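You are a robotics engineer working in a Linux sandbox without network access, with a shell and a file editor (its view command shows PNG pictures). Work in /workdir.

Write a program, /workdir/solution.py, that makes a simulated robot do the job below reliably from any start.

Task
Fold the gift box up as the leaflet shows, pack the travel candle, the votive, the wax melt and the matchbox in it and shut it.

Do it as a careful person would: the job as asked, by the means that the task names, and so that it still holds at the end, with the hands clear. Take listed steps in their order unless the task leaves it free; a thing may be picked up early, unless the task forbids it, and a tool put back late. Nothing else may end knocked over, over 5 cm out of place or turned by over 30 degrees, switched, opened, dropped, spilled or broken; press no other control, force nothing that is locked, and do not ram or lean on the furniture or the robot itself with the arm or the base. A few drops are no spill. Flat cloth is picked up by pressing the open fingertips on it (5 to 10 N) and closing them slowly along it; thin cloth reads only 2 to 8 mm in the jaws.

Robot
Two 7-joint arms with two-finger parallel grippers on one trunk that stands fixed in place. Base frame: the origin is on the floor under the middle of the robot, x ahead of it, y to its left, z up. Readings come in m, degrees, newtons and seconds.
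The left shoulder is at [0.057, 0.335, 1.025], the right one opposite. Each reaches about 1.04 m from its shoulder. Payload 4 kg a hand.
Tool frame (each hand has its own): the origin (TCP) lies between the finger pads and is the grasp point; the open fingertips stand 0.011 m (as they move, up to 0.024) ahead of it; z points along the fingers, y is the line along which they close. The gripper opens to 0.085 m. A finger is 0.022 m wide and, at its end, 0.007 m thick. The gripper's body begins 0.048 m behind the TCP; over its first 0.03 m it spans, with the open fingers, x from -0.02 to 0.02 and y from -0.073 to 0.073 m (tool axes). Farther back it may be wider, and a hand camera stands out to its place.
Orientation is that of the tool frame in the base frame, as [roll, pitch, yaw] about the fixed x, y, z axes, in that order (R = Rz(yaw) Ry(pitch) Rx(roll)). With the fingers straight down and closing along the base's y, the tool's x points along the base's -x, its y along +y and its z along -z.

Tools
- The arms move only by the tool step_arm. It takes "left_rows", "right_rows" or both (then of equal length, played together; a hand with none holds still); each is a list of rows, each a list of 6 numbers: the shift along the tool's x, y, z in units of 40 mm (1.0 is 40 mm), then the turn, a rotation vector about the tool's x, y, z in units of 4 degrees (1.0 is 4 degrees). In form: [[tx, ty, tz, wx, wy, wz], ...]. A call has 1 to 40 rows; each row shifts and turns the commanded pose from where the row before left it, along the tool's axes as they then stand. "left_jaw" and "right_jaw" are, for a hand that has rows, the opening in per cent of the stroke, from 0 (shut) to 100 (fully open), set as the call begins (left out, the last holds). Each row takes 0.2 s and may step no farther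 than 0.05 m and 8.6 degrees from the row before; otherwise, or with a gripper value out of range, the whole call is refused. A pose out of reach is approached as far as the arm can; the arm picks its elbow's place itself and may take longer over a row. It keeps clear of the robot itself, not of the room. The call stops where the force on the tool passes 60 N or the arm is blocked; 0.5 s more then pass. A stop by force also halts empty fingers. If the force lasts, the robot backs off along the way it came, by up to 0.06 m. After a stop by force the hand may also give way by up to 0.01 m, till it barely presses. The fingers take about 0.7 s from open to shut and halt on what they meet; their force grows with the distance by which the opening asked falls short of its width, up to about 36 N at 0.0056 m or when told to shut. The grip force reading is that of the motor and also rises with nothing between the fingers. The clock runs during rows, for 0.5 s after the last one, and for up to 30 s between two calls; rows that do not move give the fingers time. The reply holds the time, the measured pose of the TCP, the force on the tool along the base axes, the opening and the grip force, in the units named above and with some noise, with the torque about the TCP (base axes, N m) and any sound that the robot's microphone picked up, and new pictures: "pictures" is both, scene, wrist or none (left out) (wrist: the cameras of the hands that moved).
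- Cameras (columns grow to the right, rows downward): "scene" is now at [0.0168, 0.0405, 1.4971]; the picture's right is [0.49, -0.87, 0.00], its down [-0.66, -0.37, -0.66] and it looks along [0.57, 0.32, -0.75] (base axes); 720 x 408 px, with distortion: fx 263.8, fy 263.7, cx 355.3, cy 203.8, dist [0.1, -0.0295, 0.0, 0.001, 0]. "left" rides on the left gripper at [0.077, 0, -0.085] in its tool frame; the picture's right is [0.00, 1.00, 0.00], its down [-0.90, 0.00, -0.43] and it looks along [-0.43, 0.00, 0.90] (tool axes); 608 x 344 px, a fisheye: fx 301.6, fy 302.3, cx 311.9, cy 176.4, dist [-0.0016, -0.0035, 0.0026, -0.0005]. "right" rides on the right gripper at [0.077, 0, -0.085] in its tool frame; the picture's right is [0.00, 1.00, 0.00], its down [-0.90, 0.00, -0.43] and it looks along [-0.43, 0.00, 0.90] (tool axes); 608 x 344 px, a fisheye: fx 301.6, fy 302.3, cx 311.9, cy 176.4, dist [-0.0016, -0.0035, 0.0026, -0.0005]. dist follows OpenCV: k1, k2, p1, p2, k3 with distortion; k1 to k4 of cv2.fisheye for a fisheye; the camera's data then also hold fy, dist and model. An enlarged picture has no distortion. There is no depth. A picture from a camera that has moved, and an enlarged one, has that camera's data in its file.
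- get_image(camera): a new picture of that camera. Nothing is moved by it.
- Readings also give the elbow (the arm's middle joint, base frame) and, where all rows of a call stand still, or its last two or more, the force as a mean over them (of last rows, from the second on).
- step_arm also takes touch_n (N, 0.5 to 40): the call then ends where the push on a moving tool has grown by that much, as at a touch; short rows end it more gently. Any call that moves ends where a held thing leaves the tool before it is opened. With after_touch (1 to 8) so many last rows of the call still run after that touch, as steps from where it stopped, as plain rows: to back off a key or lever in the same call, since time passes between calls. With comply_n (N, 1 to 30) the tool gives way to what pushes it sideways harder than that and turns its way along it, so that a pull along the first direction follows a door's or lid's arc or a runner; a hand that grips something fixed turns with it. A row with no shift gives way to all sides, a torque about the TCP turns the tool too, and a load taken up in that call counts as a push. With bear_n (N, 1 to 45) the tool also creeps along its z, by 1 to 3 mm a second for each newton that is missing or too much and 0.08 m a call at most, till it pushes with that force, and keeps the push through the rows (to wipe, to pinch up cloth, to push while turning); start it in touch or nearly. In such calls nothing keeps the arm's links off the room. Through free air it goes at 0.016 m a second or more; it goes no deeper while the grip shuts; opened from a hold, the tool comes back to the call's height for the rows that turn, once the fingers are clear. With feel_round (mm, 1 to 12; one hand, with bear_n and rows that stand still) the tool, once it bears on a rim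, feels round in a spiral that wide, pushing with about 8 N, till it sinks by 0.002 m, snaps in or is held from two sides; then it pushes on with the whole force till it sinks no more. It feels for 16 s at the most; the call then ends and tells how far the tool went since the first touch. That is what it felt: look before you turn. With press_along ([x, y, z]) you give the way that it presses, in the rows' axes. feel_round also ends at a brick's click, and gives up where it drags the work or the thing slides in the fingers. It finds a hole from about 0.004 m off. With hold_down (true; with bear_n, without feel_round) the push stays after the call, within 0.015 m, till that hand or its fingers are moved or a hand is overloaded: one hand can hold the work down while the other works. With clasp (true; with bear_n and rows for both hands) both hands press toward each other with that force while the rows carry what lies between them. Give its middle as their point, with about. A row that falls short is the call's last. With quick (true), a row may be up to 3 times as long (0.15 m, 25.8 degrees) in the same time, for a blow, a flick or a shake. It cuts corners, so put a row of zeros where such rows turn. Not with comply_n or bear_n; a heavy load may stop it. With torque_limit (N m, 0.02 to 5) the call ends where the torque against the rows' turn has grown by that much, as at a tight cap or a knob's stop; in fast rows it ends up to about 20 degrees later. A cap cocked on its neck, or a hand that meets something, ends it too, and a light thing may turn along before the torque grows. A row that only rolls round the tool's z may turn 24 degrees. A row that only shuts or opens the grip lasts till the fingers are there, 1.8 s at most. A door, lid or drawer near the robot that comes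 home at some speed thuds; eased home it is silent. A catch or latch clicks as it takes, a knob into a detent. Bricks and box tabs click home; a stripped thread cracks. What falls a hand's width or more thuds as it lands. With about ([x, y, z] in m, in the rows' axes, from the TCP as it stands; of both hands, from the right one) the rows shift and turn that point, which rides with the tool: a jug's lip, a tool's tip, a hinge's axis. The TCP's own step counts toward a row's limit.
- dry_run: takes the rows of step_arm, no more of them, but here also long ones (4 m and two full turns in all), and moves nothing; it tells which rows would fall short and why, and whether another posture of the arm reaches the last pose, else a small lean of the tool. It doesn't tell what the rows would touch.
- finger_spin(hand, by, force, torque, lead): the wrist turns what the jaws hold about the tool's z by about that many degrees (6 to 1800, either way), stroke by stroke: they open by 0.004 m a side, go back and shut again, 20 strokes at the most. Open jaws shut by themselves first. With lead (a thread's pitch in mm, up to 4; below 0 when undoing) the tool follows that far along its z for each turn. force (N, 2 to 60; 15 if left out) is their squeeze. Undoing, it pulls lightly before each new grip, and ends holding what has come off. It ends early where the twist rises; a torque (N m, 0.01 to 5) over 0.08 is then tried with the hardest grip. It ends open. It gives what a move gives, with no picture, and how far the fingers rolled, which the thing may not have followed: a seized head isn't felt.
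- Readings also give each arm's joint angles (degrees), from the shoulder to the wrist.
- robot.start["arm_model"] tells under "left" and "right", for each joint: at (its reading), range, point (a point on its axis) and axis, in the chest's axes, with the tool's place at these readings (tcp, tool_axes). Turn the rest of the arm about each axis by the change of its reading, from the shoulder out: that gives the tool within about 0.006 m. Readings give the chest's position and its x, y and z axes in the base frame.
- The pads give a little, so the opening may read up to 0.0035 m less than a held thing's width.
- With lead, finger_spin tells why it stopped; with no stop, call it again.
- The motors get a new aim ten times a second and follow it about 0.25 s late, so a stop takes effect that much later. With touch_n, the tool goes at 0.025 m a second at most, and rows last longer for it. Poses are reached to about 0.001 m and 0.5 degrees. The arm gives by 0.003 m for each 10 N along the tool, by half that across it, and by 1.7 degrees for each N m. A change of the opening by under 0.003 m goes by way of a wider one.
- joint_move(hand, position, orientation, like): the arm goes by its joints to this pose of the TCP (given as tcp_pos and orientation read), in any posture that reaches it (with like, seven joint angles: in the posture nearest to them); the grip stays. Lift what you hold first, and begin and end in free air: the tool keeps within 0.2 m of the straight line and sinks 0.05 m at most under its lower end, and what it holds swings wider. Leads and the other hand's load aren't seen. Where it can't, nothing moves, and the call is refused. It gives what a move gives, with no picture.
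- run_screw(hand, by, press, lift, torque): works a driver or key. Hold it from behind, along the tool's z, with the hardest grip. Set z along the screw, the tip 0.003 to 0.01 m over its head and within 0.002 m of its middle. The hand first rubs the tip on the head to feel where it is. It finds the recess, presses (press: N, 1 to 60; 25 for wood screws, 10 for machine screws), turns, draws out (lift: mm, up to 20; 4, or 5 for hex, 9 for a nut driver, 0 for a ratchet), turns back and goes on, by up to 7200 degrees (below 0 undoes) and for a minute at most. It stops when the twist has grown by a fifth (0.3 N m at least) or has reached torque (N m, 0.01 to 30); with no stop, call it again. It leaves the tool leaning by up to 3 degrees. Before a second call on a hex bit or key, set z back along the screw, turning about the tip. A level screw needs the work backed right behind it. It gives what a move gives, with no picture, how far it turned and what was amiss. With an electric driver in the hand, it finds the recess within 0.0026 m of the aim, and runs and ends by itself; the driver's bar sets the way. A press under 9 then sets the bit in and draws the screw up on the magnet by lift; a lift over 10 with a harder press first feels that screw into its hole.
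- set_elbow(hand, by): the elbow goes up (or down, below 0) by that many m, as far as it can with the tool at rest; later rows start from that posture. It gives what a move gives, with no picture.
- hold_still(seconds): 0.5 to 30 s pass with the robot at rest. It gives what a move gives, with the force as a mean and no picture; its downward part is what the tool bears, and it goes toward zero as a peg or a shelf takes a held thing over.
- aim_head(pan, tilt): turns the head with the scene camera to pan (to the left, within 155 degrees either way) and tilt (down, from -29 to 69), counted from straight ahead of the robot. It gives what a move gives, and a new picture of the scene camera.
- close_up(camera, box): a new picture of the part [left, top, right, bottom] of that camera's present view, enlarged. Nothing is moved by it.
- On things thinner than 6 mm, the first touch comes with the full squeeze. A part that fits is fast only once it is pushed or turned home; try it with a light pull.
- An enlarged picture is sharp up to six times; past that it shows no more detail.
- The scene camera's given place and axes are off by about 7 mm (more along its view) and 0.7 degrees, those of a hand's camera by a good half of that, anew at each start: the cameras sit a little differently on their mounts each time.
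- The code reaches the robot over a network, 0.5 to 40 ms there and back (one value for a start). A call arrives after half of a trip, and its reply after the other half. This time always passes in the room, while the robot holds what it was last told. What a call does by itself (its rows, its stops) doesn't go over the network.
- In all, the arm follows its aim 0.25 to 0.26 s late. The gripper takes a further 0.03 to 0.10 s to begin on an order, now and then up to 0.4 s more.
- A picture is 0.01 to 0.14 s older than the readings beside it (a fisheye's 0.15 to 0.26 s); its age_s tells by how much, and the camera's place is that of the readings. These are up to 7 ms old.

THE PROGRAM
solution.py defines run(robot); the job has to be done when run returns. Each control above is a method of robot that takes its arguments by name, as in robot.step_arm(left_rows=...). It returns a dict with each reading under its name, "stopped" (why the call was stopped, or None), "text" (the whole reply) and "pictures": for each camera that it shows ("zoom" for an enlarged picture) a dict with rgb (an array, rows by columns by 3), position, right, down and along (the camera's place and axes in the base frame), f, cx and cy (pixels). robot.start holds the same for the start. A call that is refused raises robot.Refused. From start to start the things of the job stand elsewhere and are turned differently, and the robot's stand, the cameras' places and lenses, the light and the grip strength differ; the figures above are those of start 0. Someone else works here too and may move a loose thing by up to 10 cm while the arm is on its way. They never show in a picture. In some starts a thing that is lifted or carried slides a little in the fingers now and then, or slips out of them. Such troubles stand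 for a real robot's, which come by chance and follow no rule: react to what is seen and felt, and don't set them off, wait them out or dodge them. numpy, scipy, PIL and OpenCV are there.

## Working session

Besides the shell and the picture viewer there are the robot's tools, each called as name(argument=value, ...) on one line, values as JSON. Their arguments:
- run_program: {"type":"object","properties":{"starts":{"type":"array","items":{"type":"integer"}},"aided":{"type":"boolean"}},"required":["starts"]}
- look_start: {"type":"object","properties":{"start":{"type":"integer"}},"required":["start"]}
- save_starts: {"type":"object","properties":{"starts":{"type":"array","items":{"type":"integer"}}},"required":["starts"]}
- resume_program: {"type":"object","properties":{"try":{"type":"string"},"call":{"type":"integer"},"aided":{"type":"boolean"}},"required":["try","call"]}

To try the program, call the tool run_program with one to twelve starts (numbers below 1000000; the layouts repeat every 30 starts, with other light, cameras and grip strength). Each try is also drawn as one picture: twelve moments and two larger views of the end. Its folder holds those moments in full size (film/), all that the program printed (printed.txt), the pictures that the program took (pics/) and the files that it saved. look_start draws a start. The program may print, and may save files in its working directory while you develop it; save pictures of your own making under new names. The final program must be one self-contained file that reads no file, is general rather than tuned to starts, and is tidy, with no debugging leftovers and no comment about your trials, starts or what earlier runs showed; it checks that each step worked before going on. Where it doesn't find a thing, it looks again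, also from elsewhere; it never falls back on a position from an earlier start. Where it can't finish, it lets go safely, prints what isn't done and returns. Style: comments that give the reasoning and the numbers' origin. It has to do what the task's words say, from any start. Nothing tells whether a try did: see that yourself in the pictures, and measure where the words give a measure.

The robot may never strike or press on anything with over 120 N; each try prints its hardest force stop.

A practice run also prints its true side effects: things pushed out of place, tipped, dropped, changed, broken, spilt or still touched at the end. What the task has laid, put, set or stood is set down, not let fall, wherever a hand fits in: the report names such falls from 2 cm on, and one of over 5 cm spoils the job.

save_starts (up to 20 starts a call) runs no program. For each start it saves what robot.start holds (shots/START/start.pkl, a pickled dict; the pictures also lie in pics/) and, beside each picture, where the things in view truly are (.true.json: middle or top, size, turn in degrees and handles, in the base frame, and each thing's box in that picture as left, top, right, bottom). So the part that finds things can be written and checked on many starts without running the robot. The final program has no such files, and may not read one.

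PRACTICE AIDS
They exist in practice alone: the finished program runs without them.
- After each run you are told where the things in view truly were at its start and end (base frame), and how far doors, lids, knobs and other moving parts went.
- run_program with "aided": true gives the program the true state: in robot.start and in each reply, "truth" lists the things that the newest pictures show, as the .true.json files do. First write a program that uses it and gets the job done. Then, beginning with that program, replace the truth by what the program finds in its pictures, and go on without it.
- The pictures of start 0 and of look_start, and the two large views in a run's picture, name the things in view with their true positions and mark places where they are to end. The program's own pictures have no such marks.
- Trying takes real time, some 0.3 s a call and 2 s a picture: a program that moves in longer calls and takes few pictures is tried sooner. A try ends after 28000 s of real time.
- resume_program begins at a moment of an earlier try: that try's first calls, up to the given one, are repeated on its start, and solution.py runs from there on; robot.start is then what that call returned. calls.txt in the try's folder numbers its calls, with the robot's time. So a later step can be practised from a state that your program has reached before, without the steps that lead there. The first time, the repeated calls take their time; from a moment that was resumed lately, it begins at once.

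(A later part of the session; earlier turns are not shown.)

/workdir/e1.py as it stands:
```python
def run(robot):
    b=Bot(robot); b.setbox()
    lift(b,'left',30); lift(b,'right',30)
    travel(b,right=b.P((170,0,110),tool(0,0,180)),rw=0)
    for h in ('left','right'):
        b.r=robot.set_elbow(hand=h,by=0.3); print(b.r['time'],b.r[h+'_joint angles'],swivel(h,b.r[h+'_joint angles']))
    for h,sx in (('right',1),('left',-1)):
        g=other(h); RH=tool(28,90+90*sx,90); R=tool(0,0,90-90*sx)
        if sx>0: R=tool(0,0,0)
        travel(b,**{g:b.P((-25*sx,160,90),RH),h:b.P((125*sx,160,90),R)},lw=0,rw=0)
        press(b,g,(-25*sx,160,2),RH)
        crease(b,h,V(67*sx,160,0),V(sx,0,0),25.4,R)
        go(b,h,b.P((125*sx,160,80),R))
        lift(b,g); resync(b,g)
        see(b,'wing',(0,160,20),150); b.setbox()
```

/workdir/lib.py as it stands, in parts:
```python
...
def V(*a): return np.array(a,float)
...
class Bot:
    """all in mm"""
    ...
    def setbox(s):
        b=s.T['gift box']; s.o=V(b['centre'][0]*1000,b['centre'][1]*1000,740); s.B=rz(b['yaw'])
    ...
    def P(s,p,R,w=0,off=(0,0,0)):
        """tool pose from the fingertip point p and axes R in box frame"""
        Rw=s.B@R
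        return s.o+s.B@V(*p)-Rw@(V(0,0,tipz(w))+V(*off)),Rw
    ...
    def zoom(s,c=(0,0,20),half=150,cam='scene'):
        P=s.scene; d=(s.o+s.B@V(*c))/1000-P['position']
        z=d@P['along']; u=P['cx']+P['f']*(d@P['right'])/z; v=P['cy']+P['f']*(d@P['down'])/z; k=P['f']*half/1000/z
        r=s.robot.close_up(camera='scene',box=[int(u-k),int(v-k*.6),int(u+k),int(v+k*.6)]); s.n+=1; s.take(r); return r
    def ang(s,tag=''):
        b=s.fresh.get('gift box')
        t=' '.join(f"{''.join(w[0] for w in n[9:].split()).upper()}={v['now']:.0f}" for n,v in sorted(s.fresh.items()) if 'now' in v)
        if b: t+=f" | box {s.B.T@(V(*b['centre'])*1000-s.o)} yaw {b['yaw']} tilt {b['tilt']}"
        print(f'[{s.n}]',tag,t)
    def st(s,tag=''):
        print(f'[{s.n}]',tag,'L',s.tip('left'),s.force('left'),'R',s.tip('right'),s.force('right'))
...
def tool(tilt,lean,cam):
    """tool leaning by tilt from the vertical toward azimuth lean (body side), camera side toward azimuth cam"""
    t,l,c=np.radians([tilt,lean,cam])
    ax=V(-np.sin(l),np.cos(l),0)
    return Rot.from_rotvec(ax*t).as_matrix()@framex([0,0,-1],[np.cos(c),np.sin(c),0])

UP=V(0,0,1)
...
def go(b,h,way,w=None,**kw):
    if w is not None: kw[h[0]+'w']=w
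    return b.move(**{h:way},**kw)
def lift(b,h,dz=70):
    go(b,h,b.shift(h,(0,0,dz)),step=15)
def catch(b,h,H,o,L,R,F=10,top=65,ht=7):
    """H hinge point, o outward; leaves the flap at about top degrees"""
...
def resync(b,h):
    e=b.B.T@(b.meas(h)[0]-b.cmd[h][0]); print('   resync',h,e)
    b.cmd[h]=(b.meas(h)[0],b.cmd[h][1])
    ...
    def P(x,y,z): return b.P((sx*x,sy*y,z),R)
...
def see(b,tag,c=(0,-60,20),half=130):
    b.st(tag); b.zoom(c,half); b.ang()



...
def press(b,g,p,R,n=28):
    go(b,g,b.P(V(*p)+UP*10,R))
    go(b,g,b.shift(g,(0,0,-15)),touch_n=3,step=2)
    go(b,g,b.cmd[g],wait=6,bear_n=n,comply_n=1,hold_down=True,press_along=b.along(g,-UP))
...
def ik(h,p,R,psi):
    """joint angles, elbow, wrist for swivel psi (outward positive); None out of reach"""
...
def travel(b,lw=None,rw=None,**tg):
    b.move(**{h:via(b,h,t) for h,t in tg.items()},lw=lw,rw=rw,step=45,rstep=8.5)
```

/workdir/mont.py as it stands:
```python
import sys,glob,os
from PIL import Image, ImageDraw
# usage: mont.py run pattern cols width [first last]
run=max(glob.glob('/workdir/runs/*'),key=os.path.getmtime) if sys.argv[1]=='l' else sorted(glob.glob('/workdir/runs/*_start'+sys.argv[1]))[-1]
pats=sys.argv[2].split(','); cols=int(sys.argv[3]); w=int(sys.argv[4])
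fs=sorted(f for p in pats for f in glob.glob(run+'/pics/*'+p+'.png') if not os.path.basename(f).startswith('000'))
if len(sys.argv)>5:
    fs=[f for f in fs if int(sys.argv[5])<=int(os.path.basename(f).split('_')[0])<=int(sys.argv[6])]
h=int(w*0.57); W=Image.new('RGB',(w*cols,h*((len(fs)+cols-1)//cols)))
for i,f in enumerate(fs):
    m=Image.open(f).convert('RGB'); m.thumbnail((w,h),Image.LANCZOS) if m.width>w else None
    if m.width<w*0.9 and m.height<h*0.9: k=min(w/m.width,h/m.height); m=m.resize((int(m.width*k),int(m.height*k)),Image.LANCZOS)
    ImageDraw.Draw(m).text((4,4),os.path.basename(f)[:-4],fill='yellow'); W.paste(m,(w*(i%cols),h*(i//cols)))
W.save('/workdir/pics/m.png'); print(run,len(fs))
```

resume_program(try="027_start1", call=80, aided=true)

```text
start 1: the program ran to its end; ended at 203 s after 34 calls; force stops 0; side effects: none; picture: runs/031_start1/film.png
truly, at the start (base frame, m): gift box middle [0.456, -0.012, 0.741], turned -96.0 degrees; travel candle middle [0.413, 0.299, 0.753], turned 32.0 degrees; gift box inside top [0.457, -0.013, 0.743], turned -96.0 degrees; votive middle [0.376, -0.165, 0.754], turned -50.0 degrees; wax melt middle [0.503, 0.171, 0.749], turned 31.0 degrees; matchbox middle [0.425, -0.25, 0.748], turned -29.0 degrees; gift box left side middle [0.466, 0.076, 0.741], turned to 0.0 degrees (shut 90.0, open 0.0); gift box left front ear middle [0.384, 0.085, 0.741], turned to 0.0 degrees (shut 90.0, open 0.0); gift box right side middle [0.446, -0.101, 0.741], turned to 0.0 degrees (shut 90.0, open 0.0); gift box left back ear middle [0.546, 0.067, 0.741], turned to 0.0 degrees (shut 90.0, open 0.0); gift box right front ear middle [0.364, -0.091, 0.741], turned to 0.0 degrees (shut 90.0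, open 0.0); gift box right back ear middle [0.526, -0.11, 0.741], turned to 0.0 degrees (shut 90.0, open 0.0); gift box front wall middle [0.374, -0.003, 0.741], turned to -0.0 degrees (shut 90.0, open 0.0); gift box wall top middle [0.354, -0.001, 0.741], turned to 0.0 degrees (shut 90.0, open 0.0); gift box inner wall middle [0.333, 0.001, 0.741], turned to 0.0 degrees (shut 90.0, open 0.0); gift box back wall middle [0.537, -0.021, 0.741], turned to -0.0 degrees (shut 90.0, open 0.0)
truly, at the end (base frame, m): gift box middle [0.455, -0.013, 0.742], turned -96.0 degrees; travel candle middle [0.413, 0.299, 0.753], turned 32.0 degrees; gift box inside top [0.456, -0.013, 0.743], turned -96.0 degrees; votive middle [0.376, -0.165, 0.754], turned -50.0 degrees; wax melt middle [0.503, 0.171, 0.749], turned 31.0 degrees; matchbox middle [0.425, -0.25, 0.748], turned -29.0 degrees; gift box lid middle [0.612, -0.03, 0.741], turned to 0.0 degrees (shut 90.0, open 0.0); gift box right lid wing middle [0.606, -0.109, 0.742], turned to 1.4 degrees (shut 90.0, open 0.0); gift box left lid wing middle [0.622, 0.047, 0.749], turned to 33.5 degrees (shut 90.0, open 0.0); gift box lid flap middle [0.684, -0.037, 0.742], turned to 0.3 degrees (shut 90.0, open 0.0); gift box right back ear middle [0.513, -0.072, 0.759], turned to 80.8 degrees (shut 90.0, open 0.0); gift box back wall middle [0.536, -0.022, 0.741], turned to -0.0 degrees (shut 90.0, open 0.0); gift box left back ear middle [0.522, 0.032, 0.759], turned to 84.7 degrees (shut 90.0, open 0.0); gift box right side middle [0.447, -0.085, 0.759], turned to 88.7 degrees (shut 90.0, open 0.0); gift box left side middle [0.462, 0.058, 0.759], turned to 88.7 degrees (shut 90.0, open 0.0); leaflet middle [0.852, 0.098,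 0.873], turned -84.0 degrees
truly, parts that move: gift box left side turns from 90 (shut) to 0 (open) degrees: 0 at the start, 0 to 88.7 on the way, 88.7 at the end; gift box left front ear turns from 90 (shut) to 0 (open) degrees: 0 at the start, 0 to 89.4 on the way, 89.4 at the end; gift box right side turns from 90 (shut) to 0 (open) degrees: 0 at the start, 0 to 88.7 on the way, 88.7 at the end; gift box left back ear turns from 90 (shut) to 0 (open) degrees: 0 at the start, 0 to 84.7 on the way, 84.7 at the end; gift box right front ear turns from 90 (shut) to 0 (open) degrees: 0 at the start, 0 to 89.4 on the way, 89.4 at the end; gift box right back ear turns from 90 (shut) to 0 (open) degrees: 0 at the start, 0 to 80.8 on the way, 80.8 at the end; gift box front wall turns from 90 (shut) to 0 (open) degrees: -0 at the start, -0 to 89.1 on the way, 89.1 at the end; gift box wall top turns from 90 (shut) to 0 (open) degrees: 0 at the start, 0 to 87.2 on the way, 87.2 at the end
```

```bash
cd /workdir && ./L; python3 mont.py l zoom 2 700 103 200
```

```text
/workdir/runs/031_start1
  via right [ 21.9  26.    0.  108.3   0.   45.7  62.1]
147.7 [-19.9, 44.7, -51.3, 117.5, -2.3, 21.8, 169.2] 33.973083661194075
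149.6 [9.1, 27.4, -17.0, 107.8, 10.7, 46.5, 52.4] 8.273329503866542
  via left [ 17.7  52.3   0.   67.9 -32.7  58.3   5.5]
  via right [  18.4   45.5    0.    74.3    0.    60.2 -114.4]
[12] push L [-26.5 162.3   2.9] [-0.1 -1.7 26.4] R [105.4 160.3  -0.1] [ 9.3 -1.7  3.1]
[13] up L [-27.3 162.5   3. ] [-1.6 -2.  26.4] R [ 84.1 159.9  21.2] [-0.6  0.2 -0.6]
[14] over L [-27.3 162.5   3. ] [-1.5 -1.  26.7] R [ 51.9 159.8   2.6] [ 0.2 -1.2  2.8]
   resync right [-7.5 -0.4 -0.2]
   resync left [ -5.3  -3.7 -19.7]
[17] wing L [-30.3 156.1  52.9] [-0.7 -0.9  0.1] R [124.4 161.9  78.7] [ 0.5 -0.4 -0.1]
[18]  BW=-0 IW=92 LBE=85 LLW=0 LS=89 L=0 LF=0 RBE=81 RLW=1 RS=89 | box [-0.9 -1.1  2. ] yaw -96.0 tilt 0
  via right [ 13.2  46.   -0.   81.7 -36.3  48.5   4.5]
  via left [  22.8   51.3    0.    62.     0.    66.7 -106.8]
[26] push L [-106.5  160.4   -0.1] [-8.7 -0.8  4.1] R [ 23.5 161.2   2.9] [ 1.  -1.7 27.1]
[27] up L [-93.7 160.2  22.7] [-10.   -2.1   5.6] R [ 24.6 161.4   3.1] [ 1.4  0.1 26.4]
[28] over L [-50.8 160.1   2.5] [-0.6  0.2  1.8] R [ 24.6 161.4   3.1] [ 1.4 -0.3 27. ]
   resync left [ 8.4  0.4 -2.2]
   resync right [  2.8  -3.3 -18.6]
[31] wing L [-125.1  161.3   78.6] [-0.2  0.9 -0.7] R [ 27.7 156.5  54.2] [0.1 0.1 0.3]
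[32]  BW=-0 LBE=85 LLW=34 LS=89 L=0 LF=0 RBE=81 RLW=1 RS=89 | box [ 1.2 -1.9  2. ] yaw -96.0 tilt 0
/workdir/runs/031_start1 3
```

View /workdir/pics/m.png

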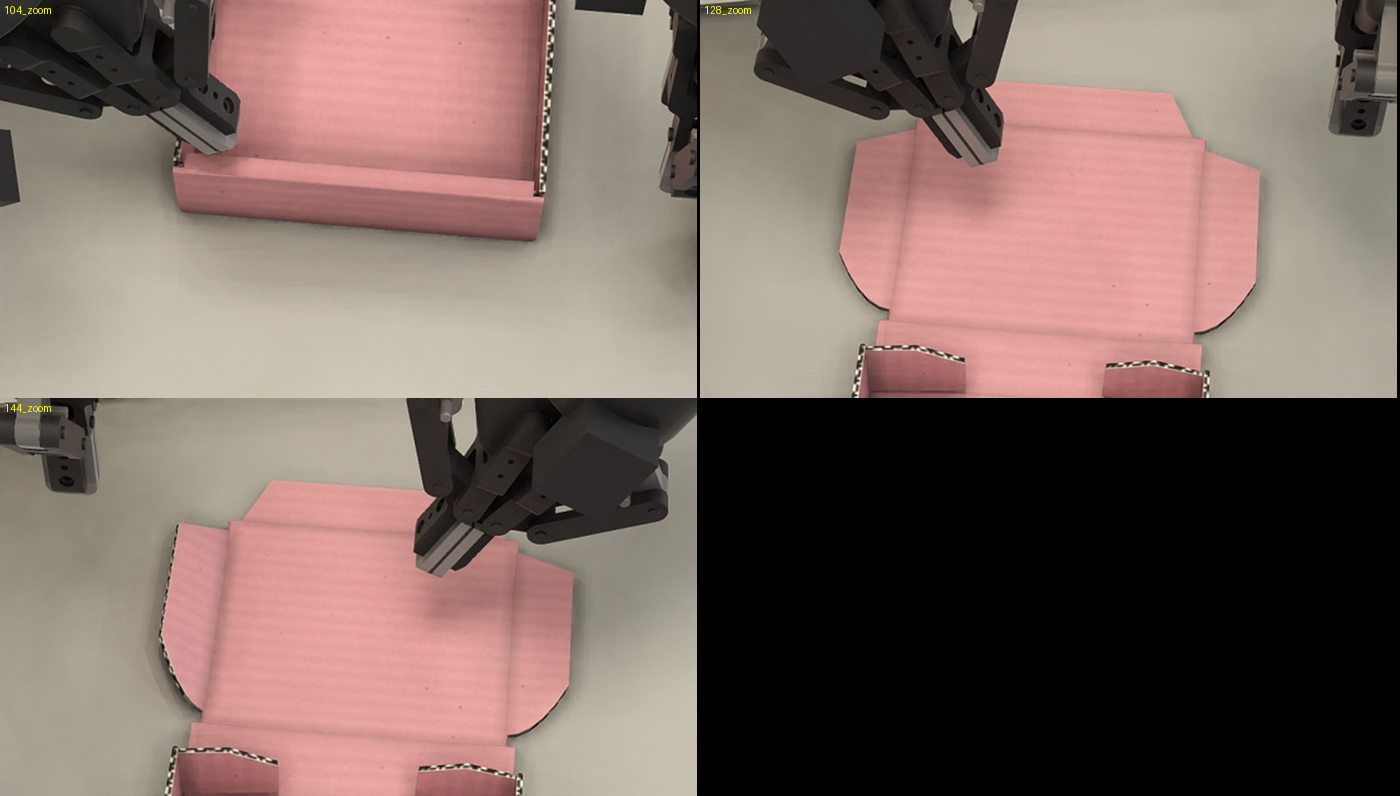

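```bash
cd /workdir && cat >> lib.py <<'E'
def crease(b,h,H,o,L,R,ht=11,end=172,r=18,F=18):
    catch(b,h,H,o,L,R,F=F,top=50,ht=ht)
    def X(u,z): return b.P(H+o*(u+ht)+UP*z,R)
    go(b,h,[X(L+4,18),X(L+F*.7+4,6)],step=10); resync(b,h); b.zoom(H,100); b.ang('caught')
    def C(a,r,dz=0):
        a=np.radians(a); return X(r*np.cos(a)+1.5*np.sin(a),1.5+dz+r*np.sin(a)-1.5*np.cos(a))
    go(b,h,[X(L+2,3),X(L-4,5),X(L*.55,11),X(L*.2,15)],step=6); b.st('second')
    way=[C(a,r) for a in np.arange(100,end,15)]+[C(end,r,-3)]
    go(b,h,way,step=6,wait=2); b.st('over')
    go(b,h,[C(150,r+4),C(120,r+12),C(100,r+22)],step=12); resync(b,h)
E
cat lib.py e1.py > solution.py
```

```text
(no output)
```

resume_program(try="031_start1", call=80, aided=true)

```text
start 1: the program ran to its end; ended at 207 s after 40 calls; force stops 0; side effects: none; picture: runs/032_start1/film.png
truly, at the start (base frame, m): gift box middle [0.456, -0.012, 0.741], turned -96.0 degrees; travel candle middle [0.413, 0.299, 0.753], turned 32.0 degrees; gift box inside top [0.457, -0.013, 0.743], turned -96.0 degrees; votive middle [0.376, -0.165, 0.754], turned -50.0 degrees; wax melt middle [0.503, 0.171, 0.749], turned 31.0 degrees; matchbox middle [0.425, -0.25, 0.748], turned -29.0 degrees; gift box left side middle [0.466, 0.076, 0.741], turned to 0.0 degrees (shut 90.0, open 0.0); gift box left front ear middle [0.384, 0.085, 0.741], turned to 0.0 degrees (shut 90.0, open 0.0); gift box right side middle [0.446, -0.101, 0.741], turned to 0.0 degrees (shut 90.0, open 0.0); gift box left back ear middle [0.546, 0.067, 0.741], turned to 0.0 degrees (shut 90.0, open 0.0); gift box right front ear middle [0.364, -0.091, 0.741], turned to 0.0 degrees (shut 90.0, open 0.0); gift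 box right back ear middle [0.526, -0.11, 0.741], turned to 0.0 degrees (shut 90.0, open 0.0); gift box front wall middle [0.374, -0.003, 0.741], turned to -0.0 degrees (shut 90.0, open 0.0); gift box wall top middle [0.354, -0.001, 0.741], turned to 0.0 degrees (shut 90.0, open 0.0); gift box inner wall middle [0.333, 0.001, 0.741], turned to 0.0 degrees (shut 90.0, open 0.0); gift box back wall middle [0.537, -0.021, 0.741], turned to -0.0 degrees (shut 90.0, open 0.0)
truly, at the end (base frame, m): gift box middle [0.456, -0.014, 0.742], turned -96.0 degrees; travel candle middle [0.413, 0.299, 0.753], turned 32.0 degrees; gift box inside top [0.457, -0.014, 0.743], turned -96.0 degrees; votive middle [0.376, -0.165, 0.754], turned -50.0 degrees; wax melt middle [0.503, 0.171, 0.749], turned 31.0 degrees; matchbox middle [0.425, -0.25, 0.748], turned -29.0 degrees; gift box right lid wing middle [0.608, -0.099, 0.754], turned to 79.3 degrees (shut 90.0, open 0.0); gift box lid middle [0.613, -0.03, 0.742], turned to 0.1 degrees (shut 90.0, open 0.0); gift box left lid wing middle [0.623, 0.038, 0.754], turned to 82.5 degrees (shut 90.0, open 0.0); gift box right back ear middle [0.514, -0.072, 0.759], turned to 80.8 degrees (shut 90.0, open 0.0); gift box lid flap middle [0.685, -0.037, 0.742], turned to 0.3 degrees (shut 90.0, open 0.0); gift box back wall middle [0.537, -0.022, 0.742], turned to -0.0 degrees (shut 90.0, open 0.0); gift box left back ear middle [0.523, 0.031, 0.759], turned to 84.7 degrees (shut 90.0, open 0.0); gift box right side middle [0.448, -0.085, 0.759], turned to 88.7 degrees (shut 90.0, open 0.0); gift box left side middle [0.463, 0.058, 0.759], turned to 88.7 degrees (shut 90.0, open 0.0); leaflet middle [0.852, 0.098, 0.873], turned -84.0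 degrees
truly, parts that move: gift box left side turns from 90 (shut) to 0 (open) degrees: 0 at the start, 0 to 88.7 on the way, 88.7 at the end; gift box left front ear turns from 90 (shut) to 0 (open) degrees: 0 at the start, 0 to 89.4 on the way, 89.4 at the end; gift box right side turns from 90 (shut) to 0 (open) degrees: 0 at the start, 0 to 88.7 on the way, 88.7 at the end; gift box left back ear turns from 90 (shut) to 0 (open) degrees: 0 at the start, 0 to 84.7 on the way, 84.7 at the end; gift box right front ear turns from 90 (shut) to 0 (open) degrees: 0 at the start, 0 to 89.4 on the way, 89.4 at the end; gift box right back ear turns from 90 (shut) to 0 (open) degrees: 0 at the start, 0 to 80.8 on the way, 80.8 at the end; gift box front wall turns from 90 (shut) to 0 (open) degrees: -0 at the start, -0 to 89.1 on the way, 89.1 at the end; gift box wall top turns from 90 (shut) to 0 (open) degrees: 0 at the start, 0 to 87.2 on the way, 87.2 at the end
```

```bash
cd /workdir && ./L; python3 mont.py l zoom 2 600 105 200
```

```text
/workdir/runs/032_start1
  via right [ 21.9  26.    0.  108.3   0.   45.7  62.1]
147.7 [-19.9, 44.7, -51.3, 117.5, -2.3, 21.8, 169.2] 33.973083661194075
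149.6 [9.1, 27.4, -17.0, 107.8, 10.7, 46.5, 52.4] 8.273329503866542
  via left [ 17.7  52.3   0.   67.9 -32.7  58.3   5.5]
  via right [  18.4   45.5    0.    74.3    0.    60.2 -114.4]
[12] push L [-28.9 162.8   3. ] [-2.3 -1.6 26.9] R [102.8 161.6  -0.4] [14.3 -1.8  5.1]
[13] up L [-31.6 163.4   3.1] [-4.9 -1.  26.8] R [ 89.1 162.   22.6] [12.3 -2.8  8.3]
   resync right [-14.   -0.1  -2. ]
[15] caught BW=-0 IW=92 LBE=85 LLW=0 LS=89 L=0 LF=0 RBE=81 RLW=26 RS=89 | box [-4.2  1.6  2. ] yaw -96.0 tilt 0
[16] second L [-31.6 163.4   3.1] [-6.1 -1.6 27.1] R [ 90.8 159.8  16.6] [ 7.9 -0.8  2.9]
[17] over L [-31.6 163.4   3.1] [-5.8 -1.1 27.3] R [ 59.3 162.3   9. ] [0.4 1.3 6. ]
   resync right [ 0.5 -0.7  1. ]
   resync left [ -4.1  -3.1 -20.2]
[20] wing L [-29.1 156.8  52.4] [ 0.7 -0.1 -0.7] R [124.5 160.   79.4] [ 0.4  0.2 -0.1]
[21]  BW=-0 IW=92 LBE=85 LLW=0 LS=89 L=0 LF=0 RBE=81 RLW=79 RS=89 | box [-2.9 -1.3  2. ] yaw -96.0 tilt 0
  via right [ 13.4  46.1   0.   81.6 -36.3  48.5   4.3]
  via left [  22.6   51.2    0.    62.2    0.    66.6 -106.6]
[29] push L [-103.3  160.8   -0.2] [-13.4  -1.3   3.5] R [ 27.1 161.3   2.8] [ 2.4 -1.7 27.8]
[30] up L [-89.6 161.   22.8] [-11.6  -1.7   8.6] R [ 28.9 161.2   2.9] [ 5.7 -0.7 27.2]
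   resync left [15.2 -1.2 -1. ]
[32] caught BW=-0 IW=92 LBE=85 LLW=24 LS=89 L=0 LF=0 RBE=81 RLW=79 RS=89 | box [3.9 1.4 2. ] yaw -96.0 tilt 0
[33] second L [-90.4 161.1  16.5] [-7.9 -2.   3. ] R [ 28.9 161.3   2.9] [ 6.8 -2.4 28.1]
[34] over L [-58.6 162.2   7.7] [0.5 0.3 5.8] R [ 28.9 161.3   2.9] [ 5.7 -1.7 28. ]
   resync left [-0.2  0.7 -0.1]
   resync right [  4.8  -4.6 -18.5]
[37] wing L [-124.6  161.1   78.2] [ 0.7  0.4 -0.5] R [ 29.7 155.1  54.4] [-0.2 -0.3  0.4]
[38]  BW=-0 LBE=85 LLW=82 LS=89 L=0 LF=0 RBE=81 RLW=79 RS=89 | box [ 4.1 -0.6  2. ] yaw -96.0 tilt 0
/workdir/runs/032_start1 4
```

View /workdir/pics/m.png

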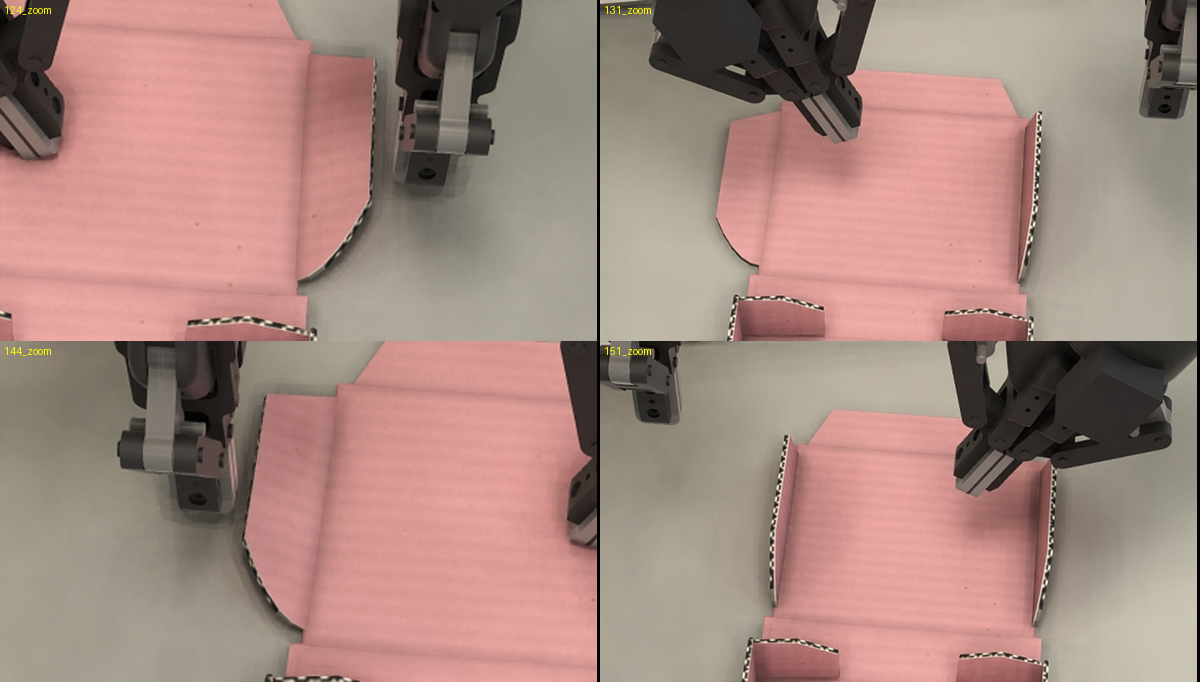

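```bash
cd /workdir && sed -i 's/C(end,r,-3)/C(end,r,-7)/' lib.py && tail -3 runs/032_start1/calls.txt && cat > e1.py <<'E'
def run(robot):
    b=Bot(robot); b.setbox()
    h,g='left','right'; RH=tool(28,0,0); R=tool(0,0,-90)
    travel(b,**{g:b.P((22,140,60),RH),h:b.P((-30,230,90),tool(0,0,180-179))})
    travel(b,**{h:b.P((0,255,60),R)})
    press(b,g,(22,140,2),RH)
    crease(b,h,V(0,217.3,0),V(0,1,0),26.2,R)
    go(b,h,b.P((0,240,60),R))
    lift(b,g); resync(b,g)
    see(b,'flap',(0,160,20),150); b.setbox()
    RH=tool(35,-20,90)
    travel(b,**{g:b.P((10,-15,70),RH)})
    press(b,g,(10,-15,2),RH)
    def X(y,z): return b.P((0,y+11,z),R)
    go(b,h,[X(230,50),X(230,3)]); 
    go(b,h,X(215,3),touch_n=2,step=2); b.st('touch')
    def A(a,r=153,dz=-8):
        a=np.radians(a); return X(64.2+r*np.cos(a),max(3,1.5+r*np.sin(a)+dz))
    go(b,h,[A(a,151) for a in (3,8,15,25,35,45)],step=12); see(b,'45',(0,120,60),200)
    go(b,h,[A(a,151,-14) for a in (55,65,75,85,92)],step=15); see(b,'90',(0,120,60),200)
E
cat lib.py e1.py > solution.py
```

```text
118 205.6 s step_arm
119 207.1 s step_arm
120 207.1 s close_up
```

```bash
cd /workdir && python3 - <<'E'
s=open('e1.py').read()
s=s.replace("h:b.P((-30,230,90),tool(0,0,180-179))","h:b.P((-150,160,90),R)")
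open('e1.py','w').write(s)
E
cat lib.py e1.py > solution.py
```

```text
(no output)
```

resume_program(try="032_start1", call=120, aided=true)

```text
start 1: the program crashed; ended at 216 s after 2 calls; force stops 0; side effects: none; picture: runs/033_start1/film.png
truly, at the start (base frame, m): gift box middle [0.456, -0.012, 0.741], turned -96.0 degrees; travel candle middle [0.413, 0.299, 0.753], turned 32.0 degrees; gift box inside top [0.457, -0.013, 0.743], turned -96.0 degrees; votive middle [0.376, -0.165, 0.754], turned -50.0 degrees; wax melt middle [0.503, 0.171, 0.749], turned 31.0 degrees; matchbox middle [0.425, -0.25, 0.748], turned -29.0 degrees; gift box left side middle [0.466, 0.076, 0.741], turned to 0.0 degrees (shut 90.0, open 0.0); gift box left front ear middle [0.384, 0.085, 0.741], turned to 0.0 degrees (shut 90.0, open 0.0); gift box right side middle [0.446, -0.101, 0.741], turned to 0.0 degrees (shut 90.0, open 0.0); gift box left back ear middle [0.546, 0.067, 0.741], turned to 0.0 degrees (shut 90.0, open 0.0); gift box right front ear middle [0.364, -0.091, 0.741], turned to 0.0 degrees (shut 90.0, open 0.0); gift box right back ear middle [0.526, -0.11, 0.741], turned to 0.0 degrees (shut 90.0, open 0.0); gift box front wall middle [0.374, -0.003, 0.741], turned to -0.0 degrees (shut 90.0, open 0.0); gift box wall top middle [0.354, -0.001, 0.741], turned to 0.0 degrees (shut 90.0, open 0.0); gift box inner wall middle [0.333, 0.001, 0.741], turned to 0.0 degrees (shut 90.0, open 0.0); gift box back wall middle [0.537, -0.021, 0.741], turned to -0.0 degrees (shut 90.0, open 0.0)
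truly, at the end (base frame, m): gift box middle [0.456, -0.014, 0.742], turned -96.0 degrees; travel candle middle [0.413, 0.299, 0.753], turned 32.0 degrees; gift box inside top [0.457, -0.014, 0.743], turned -96.0 degrees; votive middle [0.376, -0.165, 0.754], turned -50.0 degrees; wax melt middle [0.503, 0.171, 0.749], turned 31.0 degrees; matchbox middle [0.425, -0.25, 0.748], turned -29.0 degrees; gift box right lid wing middle [0.608, -0.099, 0.754], turned to 79.3 degrees (shut 90.0, open 0.0); gift box lid middle [0.613, -0.03, 0.742], turned to 0.1 degrees (shut 90.0, open 0.0); gift box right back ear middle [0.514, -0.072, 0.759], turned to 80.8 degrees (shut 90.0, open 0.0); gift box back wall middle [0.537, -0.022, 0.742], turned to -0.0 degrees (shut 90.0, open 0.0); gift box left lid wing middle [0.623, 0.038, 0.754], turned to 82.5 degrees (shut 90.0, open 0.0); gift box lid flap middle [0.685, -0.037, 0.742], turned to 0.3 degrees (shut 90.0, open 0.0); gift box left back ear middle [0.523, 0.031, 0.759], turned to 84.7 degrees (shut 90.0, open 0.0); gift box right side middle [0.448, -0.085, 0.759], turned to 88.7 degrees (shut 90.0, open 0.0); gift box left side middle [0.463, 0.058, 0.759], turned to 88.7 degrees (shut 90.0, open 0.0); gift box wall top middle [0.395, -0.007, 0.777], turned to 87.2 degrees (shut 90.0, open 0.0)
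truly, parts that move: gift box left side turns from 90 (shut) to 0 (open) degrees: 0 at the start, 0 to 88.7 on the way, 88.7 at the end; gift box left front ear turns from 90 (shut) to 0 (open) degrees: 0 at the start, 0 to 0 on the way, 0 at the end; gift box right side turns from 90 (shut) to 0 (open) degrees: 0 at the start, 0 to 88.7 on the way, 88.7 at the end; gift box left back ear turns from 90 (shut) to 0 (open) degrees: 0 at the start, 0 to 84.7 on the way, 84.7 at the end; gift box right front ear turns from 90 (shut) to 0 (open) degrees: 0 at the start, 0 to 0 on the way, 0 at the end; gift box right back ear turns from 90 (shut) to 0 (open) degrees: 0 at the start, 0 to 80.8 on the way, 80.8 at the end; gift box front wall turns from 90 (shut) to 0 (open) degrees: -0 at the start, -0 to 89.1 on the way, 89.1 at the end; gift box wall top turns from 90 (shut) to 0 (open) degrees: 0 at the start, 0 to 87.2 on the way, 87.2 at the end
Traceback (most recent call last):
  File "solution.py", line 257, in run
    travel(b,**{h:b.P((0,255,60),R)})
    ~~~~~~^^^^^^^^^^^^^^^^^^^^^^^^^^^
  File "solution.py", line 242, in travel
    b.move(**{h:via(b,h,t) for h,t in tg.items()},lw=lw,rw=rw,step=45,rstep=8.5)
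                ~~~^^^^^^^
  File "solution.py", line 239, in via
    print('  via',h,ik(h,p1,R1,0)[0])
                    ~~~~~~~~~~~~~^^^
TypeError: 'NoneType' object is not subscriptable
```

```bash
cd /workdir && ./L; python3 mont.py l zoom 2 600 152 300
```

```text
/workdir/runs/033_start1
  via right [ 14.   46.7   0.   87.4 -40.2  43.1 -80.7]
  via left [ 20.8  50.3   0.   64.1   0.   65.6 165.2]
    ~~~~~~^^^^^^^^^^^^^^^^^^^^^^^^^^^
  File "solution.py", line 242, in travel
    b.move(**{h:via(b,h,t) for h,t in tg.items()},lw=lw,rw=rw,step=45,rstep=8.5)
                ~~~^^^^^^^
  File "solution.py", line 239, in via
    print('  via',h,ik(h,p1,R1,0)[0])
                    ~~~~~~~~~~~~~^^^
TypeError: 'NoneType' object is not subscriptable
/workdir/runs/033_start1 1
```

View /workdir/pics/m.png

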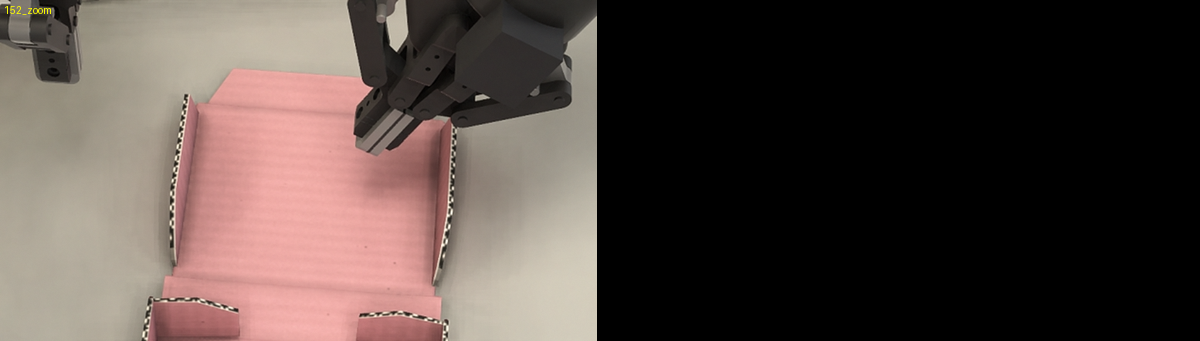

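```bash
cd /workdir && python3 - <<'E'
s=open('lib.py').read()
s=s.replace("ik(h,p1,R1,0)[0])","(ik(h,p1,R1,0) or [None])[0])")
open('lib.py','w').write(s)
s=open('e1.py').read()
s=s.replace("h,g='left','right'; RH=tool(28,0,0)","g,h='left','right'; RH=tool(28,180,180)").replace("g:b.P((22,140,60),RH),h:b.P((-150,160,90),R)","g:b.P((-125,160,90),RH),h:b.P((150,160,90),R)")
s=s.replace("travel(b,**{h:b.P((0,255,60),R)})","travel(b,**{h:b.P((0,255,60),R),g:b.P((-22,140,60),RH)})").replace("press(b,g,(22,140,2)","press(b,g,(-22,140,2)").replace("RH=tool(35,-20,90)","RH=tool(30,-160,110)").replace("(10,-15,","(-10,-10,")
open('e1.py','w').write(s)
E
cat lib.py e1.py > solution.py; cat e1.py
```

```text
def run(robot):
    b=Bot(robot); b.setbox()
    g,h='left','right'; RH=tool(28,180,180); R=tool(0,0,-90)
    travel(b,**{g:b.P((-125,160,90),RH),h:b.P((150,160,90),R)})
    travel(b,**{h:b.P((0,255,60),R),g:b.P((-22,140,60),RH)})
    press(b,g,(-22,140,2),RH)
    crease(b,h,V(0,217.3,0),V(0,1,0),26.2,R)
    go(b,h,b.P((0,240,60),R))
    lift(b,g); resync(b,g)
    see(b,'flap',(0,160,20),150); b.setbox()
    RH=tool(30,-160,110)
    travel(b,**{g:b.P((-10,-10,70),RH)})
    press(b,g,(-10,-10,2),RH)
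    def X(y,z): return b.P((0,y+11,z),R)
    go(b,h,[X(230,50),X(230,3)]); 
    go(b,h,X(215,3),touch_n=2,step=2); b.st('touch')
    def A(a,r=153,dz=-8):
        a=np.radians(a); return X(64.2+r*np.cos(a),max(3,1.5+r*np.sin(a)+dz))
    go(b,h,[A(a,151) for a in (3,8,15,25,35,45)],step=12); see(b,'45',(0,120,60),200)
    go(b,h,[A(a,151,-14) for a in (55,65,75,85,92)],step=15); see(b,'90',(0,120,60),200)
```

resume_program(try="032_start1", call=120, aided=true)

```text
start 1: the program ran to its end; ended at 255 s after 29 calls; force stops 0; side effects: gift is still touched; gift left side is still touched; picture: runs/034_start1/film.png
truly, at the start (base frame, m): gift box middle [0.456, -0.012, 0.741], turned -96.0 degrees; travel candle middle [0.413, 0.299, 0.753], turned 32.0 degrees; gift box inside top [0.457, -0.013, 0.743], turned -96.0 degrees; votive middle [0.376, -0.165, 0.754], turned -50.0 degrees; wax melt middle [0.503, 0.171, 0.749], turned 31.0 degrees; matchbox middle [0.425, -0.25, 0.748], turned -29.0 degrees; gift box left side middle [0.466, 0.076, 0.741], turned to 0.0 degrees (shut 90.0, open 0.0); gift box left front ear middle [0.384, 0.085, 0.741], turned to 0.0 degrees (shut 90.0, open 0.0); gift box right side middle [0.446, -0.101, 0.741], turned to 0.0 degrees (shut 90.0, open 0.0); gift box left back ear middle [0.546, 0.067, 0.741], turned to 0.0 degrees (shut 90.0, open 0.0); gift box right front ear middle [0.364, -0.091, 0.741], turned to 0.0 degrees (shut 90.0, open 0.0); gift box right back ear middle [0.526, -0.11, 0.741], turned to 0.0 degrees (shut 90.0, open 0.0); gift box front wall middle [0.374, -0.003, 0.741], turned to -0.0 degrees (shut 90.0, open 0.0); gift box wall top middle [0.354, -0.001, 0.741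], turned to 0.0 degrees (shut 90.0, open 0.0); gift box inner wall middle [0.333, 0.001, 0.741], turned to 0.0 degrees (shut 90.0, open 0.0); gift box back wall middle [0.537, -0.021, 0.741], turned to -0.0 degrees (shut 90.0, open 0.0)
truly, at the end (base frame, m): gift box middle [0.451, -0.007, 0.741], turned -98.0 degrees; travel candle middle [0.413, 0.299, 0.753], turned 32.0 degrees; gift box inside top [0.453, -0.007, 0.743], turned -98.0 degrees; votive middle [0.376, -0.165, 0.754], turned -50.0 degrees; wax melt middle [0.503, 0.171, 0.749], turned 31.0 degrees; matchbox middle [0.425, -0.25, 0.748], turned -29.0 degrees; gift box inner wall middle [0.394, 0.001, 0.76], turned to 91.7 degrees (shut 90.0, open 0.0); gift box wall top middle [0.39, 0.002, 0.777], turned to 87.1 degrees (shut 90.0, open 0.0); gift box left side middle [0.461, 0.064, 0.759], turned to 89.4 degrees (shut 90.0, open 0.0); gift box front wall middle [0.387, 0.002, 0.759], turned to 89.1 degrees (shut 90.0, open 0.0); gift box left back ear middle [0.52, 0.035, 0.759], turned to 84.6 degrees (shut 90.0, open 0.0); gift box right side middle [0.441, -0.078, 0.759], turned to 88.6 degrees (shut 90.0, open 0.0); gift box back wall middle [0.532, -0.019, 0.741], turned to 0.1 degrees (shut 90.0, open 0.0); gift box right back ear middle [0.507, -0.068, 0.759], turned to 80.7 degrees (shut 90.0, open 0.0); gift box lid middle [0.604, -0.029, 0.762], turned to 20.3 degrees (shut 90.0, open 0.0); gift box right lid wing middle [0.592, -0.098, 0.775], turned to 79.3 degrees (shut 90.0, open 0.0)
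truly, parts that move: gift box left side turns from 90 (shut) to 0 (open) degrees: 0 at the start, 0 to 89.4 on the way, 89.4 at the end; gift box left front ear turns from 90 (shut) to 0 (open) degrees: 0 at the start, 0 to 0 on the way, 0 at the end; gift box right side turns from 90 (shut) to 0 (open) degrees: 0 at the start, 0 to 88.7 on the way, 88.6 at the end; gift box left back ear turns from 90 (shut) to 0 (open) degrees: 0 at the start, 0 to 84.7 on the way, 84.6 at the end; gift box right front ear turns from 90 (shut) to 0 (open) degrees: 0 at the start, 0 to 0 on the way, 0 at the end; gift box right back ear turns from 90 (shut) to 0 (open) degrees: 0 at the start, 0 to 80.8 on the way, 80.7 at the end; gift box front wall turns from 90 (shut) to 0 (open) degrees: -0 at the start, -0 to 89.1 on the way, 89.1 at the end; gift box wall top turns from 90 (shut) to 0 (open) degrees: 0 at the start, 0 to 87.1 on the way, 87.1 at the end
```

```bash
cd /workdir && ./L; python3 mont.py l zoom 2 600 153 300
```

```text
/workdir/runs/034_start1
  via left [  8.3  50.5   0.   71.8 -32.5  60.8 -75.4]
  via right [ 16.   44.1   0.   77.3   0.   58.6 158. ]
  via right [ 24.4  71.6   0.   22.7   0.   85.7 149.6]
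  via left [ 18.6  52.2   0.   74.7 -35.4  52.3 -80.7]
[10] push L [-21.3 137.8   6.9] [-0.6 -5.  29.3] R [  3.5 251.4   1.4] [-0.5 13.   0. ]
[11] up L [-21.5 137.    7. ] [-1.2 -6.6 28.5] R [  3.  236.5  24.7] [4.  8.4 6.5]
   resync right [ -1.  -11.4  -2.3]
[13] caught BW=-0 LBE=85 LLW=82 LS=89 L=0 LF=28 RBE=81 RLW=79 RS=89 | box [-4.6 -4.5  2. ] yaw -98.0 tilt 0
[14] second L [-21.6 137.1   7. ] [-1.1 -7.6 29.1] R [ -0.3 237.7  18.8] [-1.3  5.3  1.5]
[15] over L [-21.6 137.1   7. ] [-1.  -6.7 28.4] R [ -1.1 212.1   5.8] [0.8 0.2 6.4]
   resync right [-1.5  0.2  1.9]
   resync left [ -2.8  -4.4 -18.6]
[18] flap L [-24.8 135.4  58.4] [ 0.4 -0.8 -0.4] R [  1.5 239.5  59.5] [-0.1 -0.5  1.2]
[19]  BW=-0 LBE=85 LLW=82 LS=89 L=0 LF=84 RBE=81 RLW=79 RS=89 | box [-6.4 -5.7  2. ] yaw -98.0 tilt 0
  via left [ 25.7  33.9   0.  117.3 -69.3  25.   25.7]
[25] touch L [-10.9 -10.2   2.9] [-0.4 -2.2 28.5] R [  1.5 229.8   3.9] [0.3 2.2 0.3]
[26] 45 L [-10.8 -10.3   2.9] [-1.1 -1.2 29. ] R [  2.3 182.4 101.8] [-0.   0.9  1. ]
[27]  BW=10 FW=89 IW=92 LBE=85 LS=89 L=41 LF=90 RBE=81 RS=89 WT=87 | box [0. 0. 1.] yaw -98.0 tilt 0
[28] 90 L [-10.8 -10.3   2.9] [ 1.3 -2.4 29. ] R [  1.1  70.1 140. ] [-0.4  0.2  0.2]
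[29]  BW=0 FW=89 IW=92 LBE=85 LS=89 L=20 RBE=81 RLW=79 RS=89 WT=87 | box [0. 0. 1.] yaw -98.0 tilt 0
/workdir/runs/034_start1 5
```

View /workdir/pics/m.png

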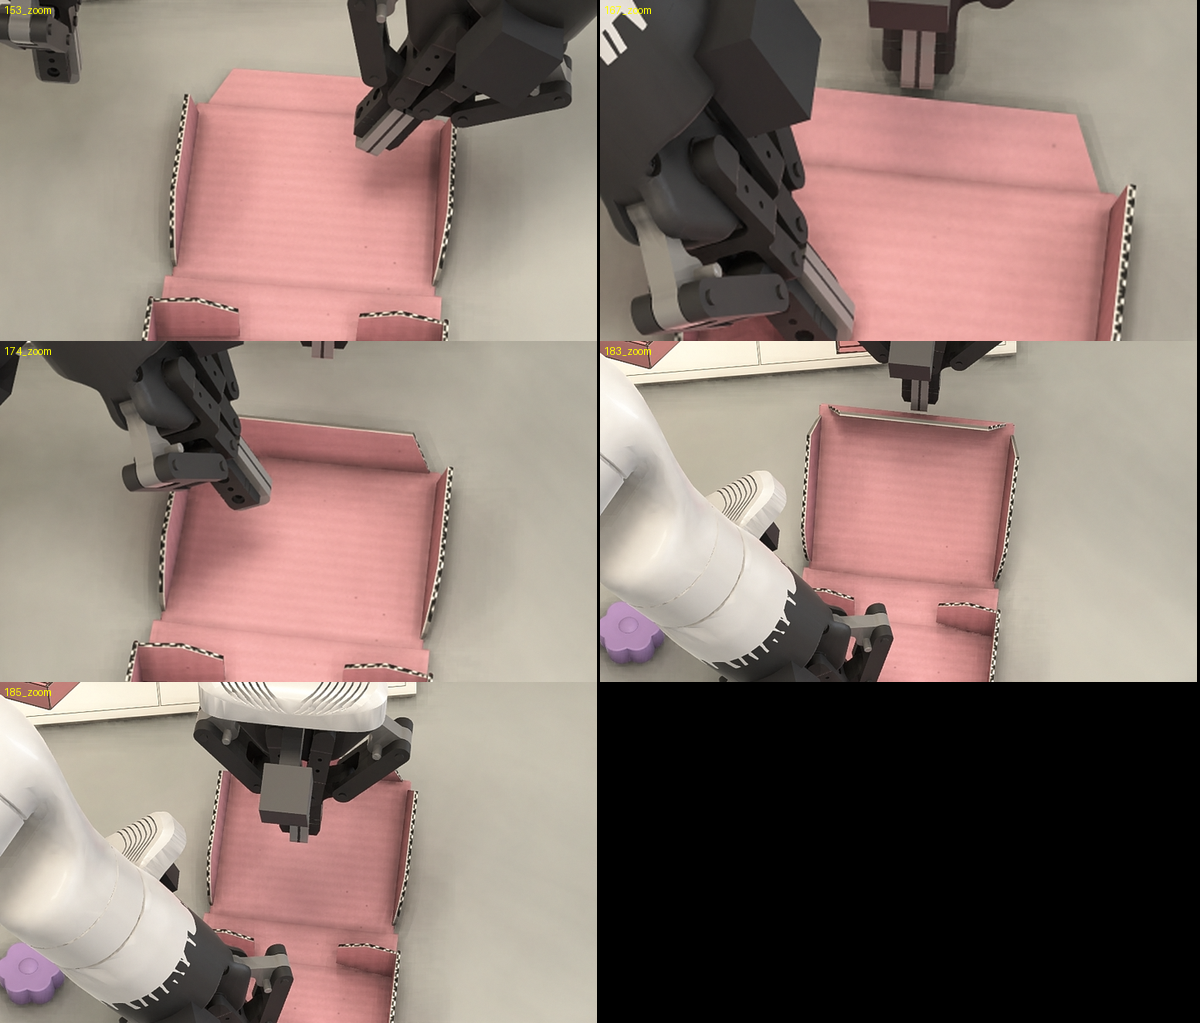

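```bash
cd /workdir && tail -1 runs/034_start1/calls.txt && cat >> lib.py <<'E'
def lidpt(B,L,d,off=1.5):
    B,f=np.radians([B,B+L])
    return 64.2+34.9*np.cos(B)+d*np.cos(f)+off*np.sin(f),1.5+34.9*np.sin(B)+d*np.sin(f)-off*np.cos(f)
E
cat > e1.py <<'E'
def run(robot):
    b=Bot(robot); b.setbox()
    g,h='left','right'; R=tool(0,0,-90)
    def X(y,z): return b.P((0,y+11,z),R)
    lift(b,g,80); resync(b,g)
    RH=tool(40,-135,135)
    travel(b,**{g:b.P((-20,-56,70),RH),h:X(225,100)})
    press(b,g,(-20,-56,43),RH,25)
    go(b,h,[X(225,15)])
    def A(B,L,dz):
        y,z=lidpt(B,L,118); return X(y,z-dz)
    go(b,h,[A(0,25,30),A(0,40,32),A(10,42,32),A(20,42,32),A(30,42,32)],step=12); see(b,'72',(0,80,60),220)
    go(b,h,[A(40,42,32),A(48,42,32)]+[X(*lidpt(B,L,86)) for B,L in((60,42),(70,42),(80,42))],step=12); see(b,'122',(0,30,60),200)
    for B,L in ((88,45),(90,55),(90,65),(90,72)):
        go(b,h,X(*lidpt(B,L,86)),step=8); see(b,str((B,L)),(0,0,60),160)
E
cat lib.py e1.py > solution.py
```

```text
149 254.8 s close_up
```

resume_program(try="034_start1", call=149, aided=true)

```text
start 1: the program ran to its end; ended at 281 s after 19 calls; force stops 0; side effects: gift lid is still touched; picture: runs/035_start1/film.png
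truly, at the start (base frame, m): gift box middle [0.456, -0.012, 0.741], turned -96.0 degrees; travel candle middle [0.413, 0.299, 0.753], turned 32.0 degrees; gift box inside top [0.457, -0.013, 0.743], turned -96.0 degrees; votive middle [0.376, -0.165, 0.754], turned -50.0 degrees; wax melt middle [0.503, 0.171, 0.749], turned 31.0 degrees; matchbox middle [0.425, -0.25, 0.748], turned -29.0 degrees; gift box left side middle [0.466, 0.076, 0.741], turned to 0.0 degrees (shut 90.0, open 0.0); gift box left front ear middle [0.384, 0.085, 0.741], turned to 0.0 degrees (shut 90.0, open 0.0); gift box right side middle [0.446, -0.101, 0.741], turned to 0.0 degrees (shut 90.0, open 0.0); gift box left back ear middle [0.546, 0.067, 0.741], turned to 0.0 degrees (shut 90.0, open 0.0); gift box right front ear middle [0.364, -0.091, 0.741], turned to 0.0 degrees (shut 90.0, open 0.0); gift box right back ear middle [0.526, -0.11, 0.741], turned to 0.0 degrees (shut 90.0, open 0.0); gift box front wall middle [0.374, -0.003, 0.741], turned to -0.0 degrees (shut 90.0, open 0.0); gift box wall top middle [0.354, -0.001, 0.741], turned to 0.0 degrees (shut 90.0, open 0.0); gift box inner wall middle [0.333, 0.001, 0.741], turned to 0.0 degrees (shut 90.0, open 0.0); gift box back wall middle [0.537, -0.021, 0.741], turned to -0.0 degrees (shut 90.0, open 0.0)
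truly, at the end (base frame, m): gift box middle [0.271, 0.039, 0.742], turned -108.0 degrees; travel candle middle [0.413, 0.299, 0.753], turned 32.0 degrees; gift box inside top [0.273, 0.038, 0.743], turned -108.0 degrees; votive middle [0.376, -0.165, 0.754], turned -50.0 degrees; wax melt middle [0.503, 0.171, 0.749], turned 31.0 degrees; matchbox middle [0.425, -0.25, 0.748], turned -29.0 degrees; gift box lid flap middle [0.42, -0.009, 0.848], turned to 83.8 degrees (shut 90.0, open 0.0); gift box lid middle [0.397, -0.001, 0.791], turned to 53.4 degrees (shut 90.0, open 0.0); gift box left lid wing middle [0.41, 0.067, 0.8], turned to 81.4 degrees (shut 90.0, open 0.0); gift box left back ear middle [0.346, 0.069, 0.759], turned to 84.7 degrees (shut 90.0, open 0.0); gift box back wall middle [0.349, 0.014, 0.742], turned to 2.3 degrees (shut 90.0, open 0.0); gift box right back ear middle [0.316, -0.03, 0.759], turned to 80.6 degrees (shut 90.0, open 0.0); gift box right lid wing middle [0.368, -0.066, 0.8], turned to 74.7 degrees (shut 90.0, open 0.0); gift box left side middle [0.293, 0.107, 0.759], turned to 88.7 degrees (shut 90.0, open 0.0); gift box right side middle [0.249, -0.03, 0.759], turned to 88.8 degrees (shut 90.0, open 0.0); gift box inner wall middle [0.216, 0.056, 0.76], turned to 89.6 degrees (shut 90.0, open 0.0)
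truly, parts that move: gift box left side turns from 90 (shut) to 0 (open) degrees: 0 at the start, 0 to 89.4 on the way, 88.7 at the end; gift box left front ear turns from 90 (shut) to 0 (open) degrees: 0 at the start, 0 to 0 on the way, 0 at the end; gift box right side turns from 90 (shut) to 0 (open) degrees: 0 at the start, 0 to 88.8 on the way, 88.8 at the end; gift box left back ear turns from 90 (shut) to 0 (open) degrees: 0 at the start, 0 to 104.3 on the way, 84.7 at the end; gift box right front ear turns from 90 (shut) to 0 (open) degrees: 0 at the start, 0 to 90.5 on the way, 90.5 at the end; gift box right back ear turns from 90 (shut) to 0 (open) degrees: 0 at the start, 0 to 80.8 on the way, 80.6 at the end; gift box front wall turns from 90 (shut) to 0 (open) degrees: -0 at the start, -0 to 91 on the way, 91 at the end; gift box wall top turns from 90 (shut) to 0 (open) degrees: 0 at the start, 0 to 88.8 on the way, 88.8 at the end
```

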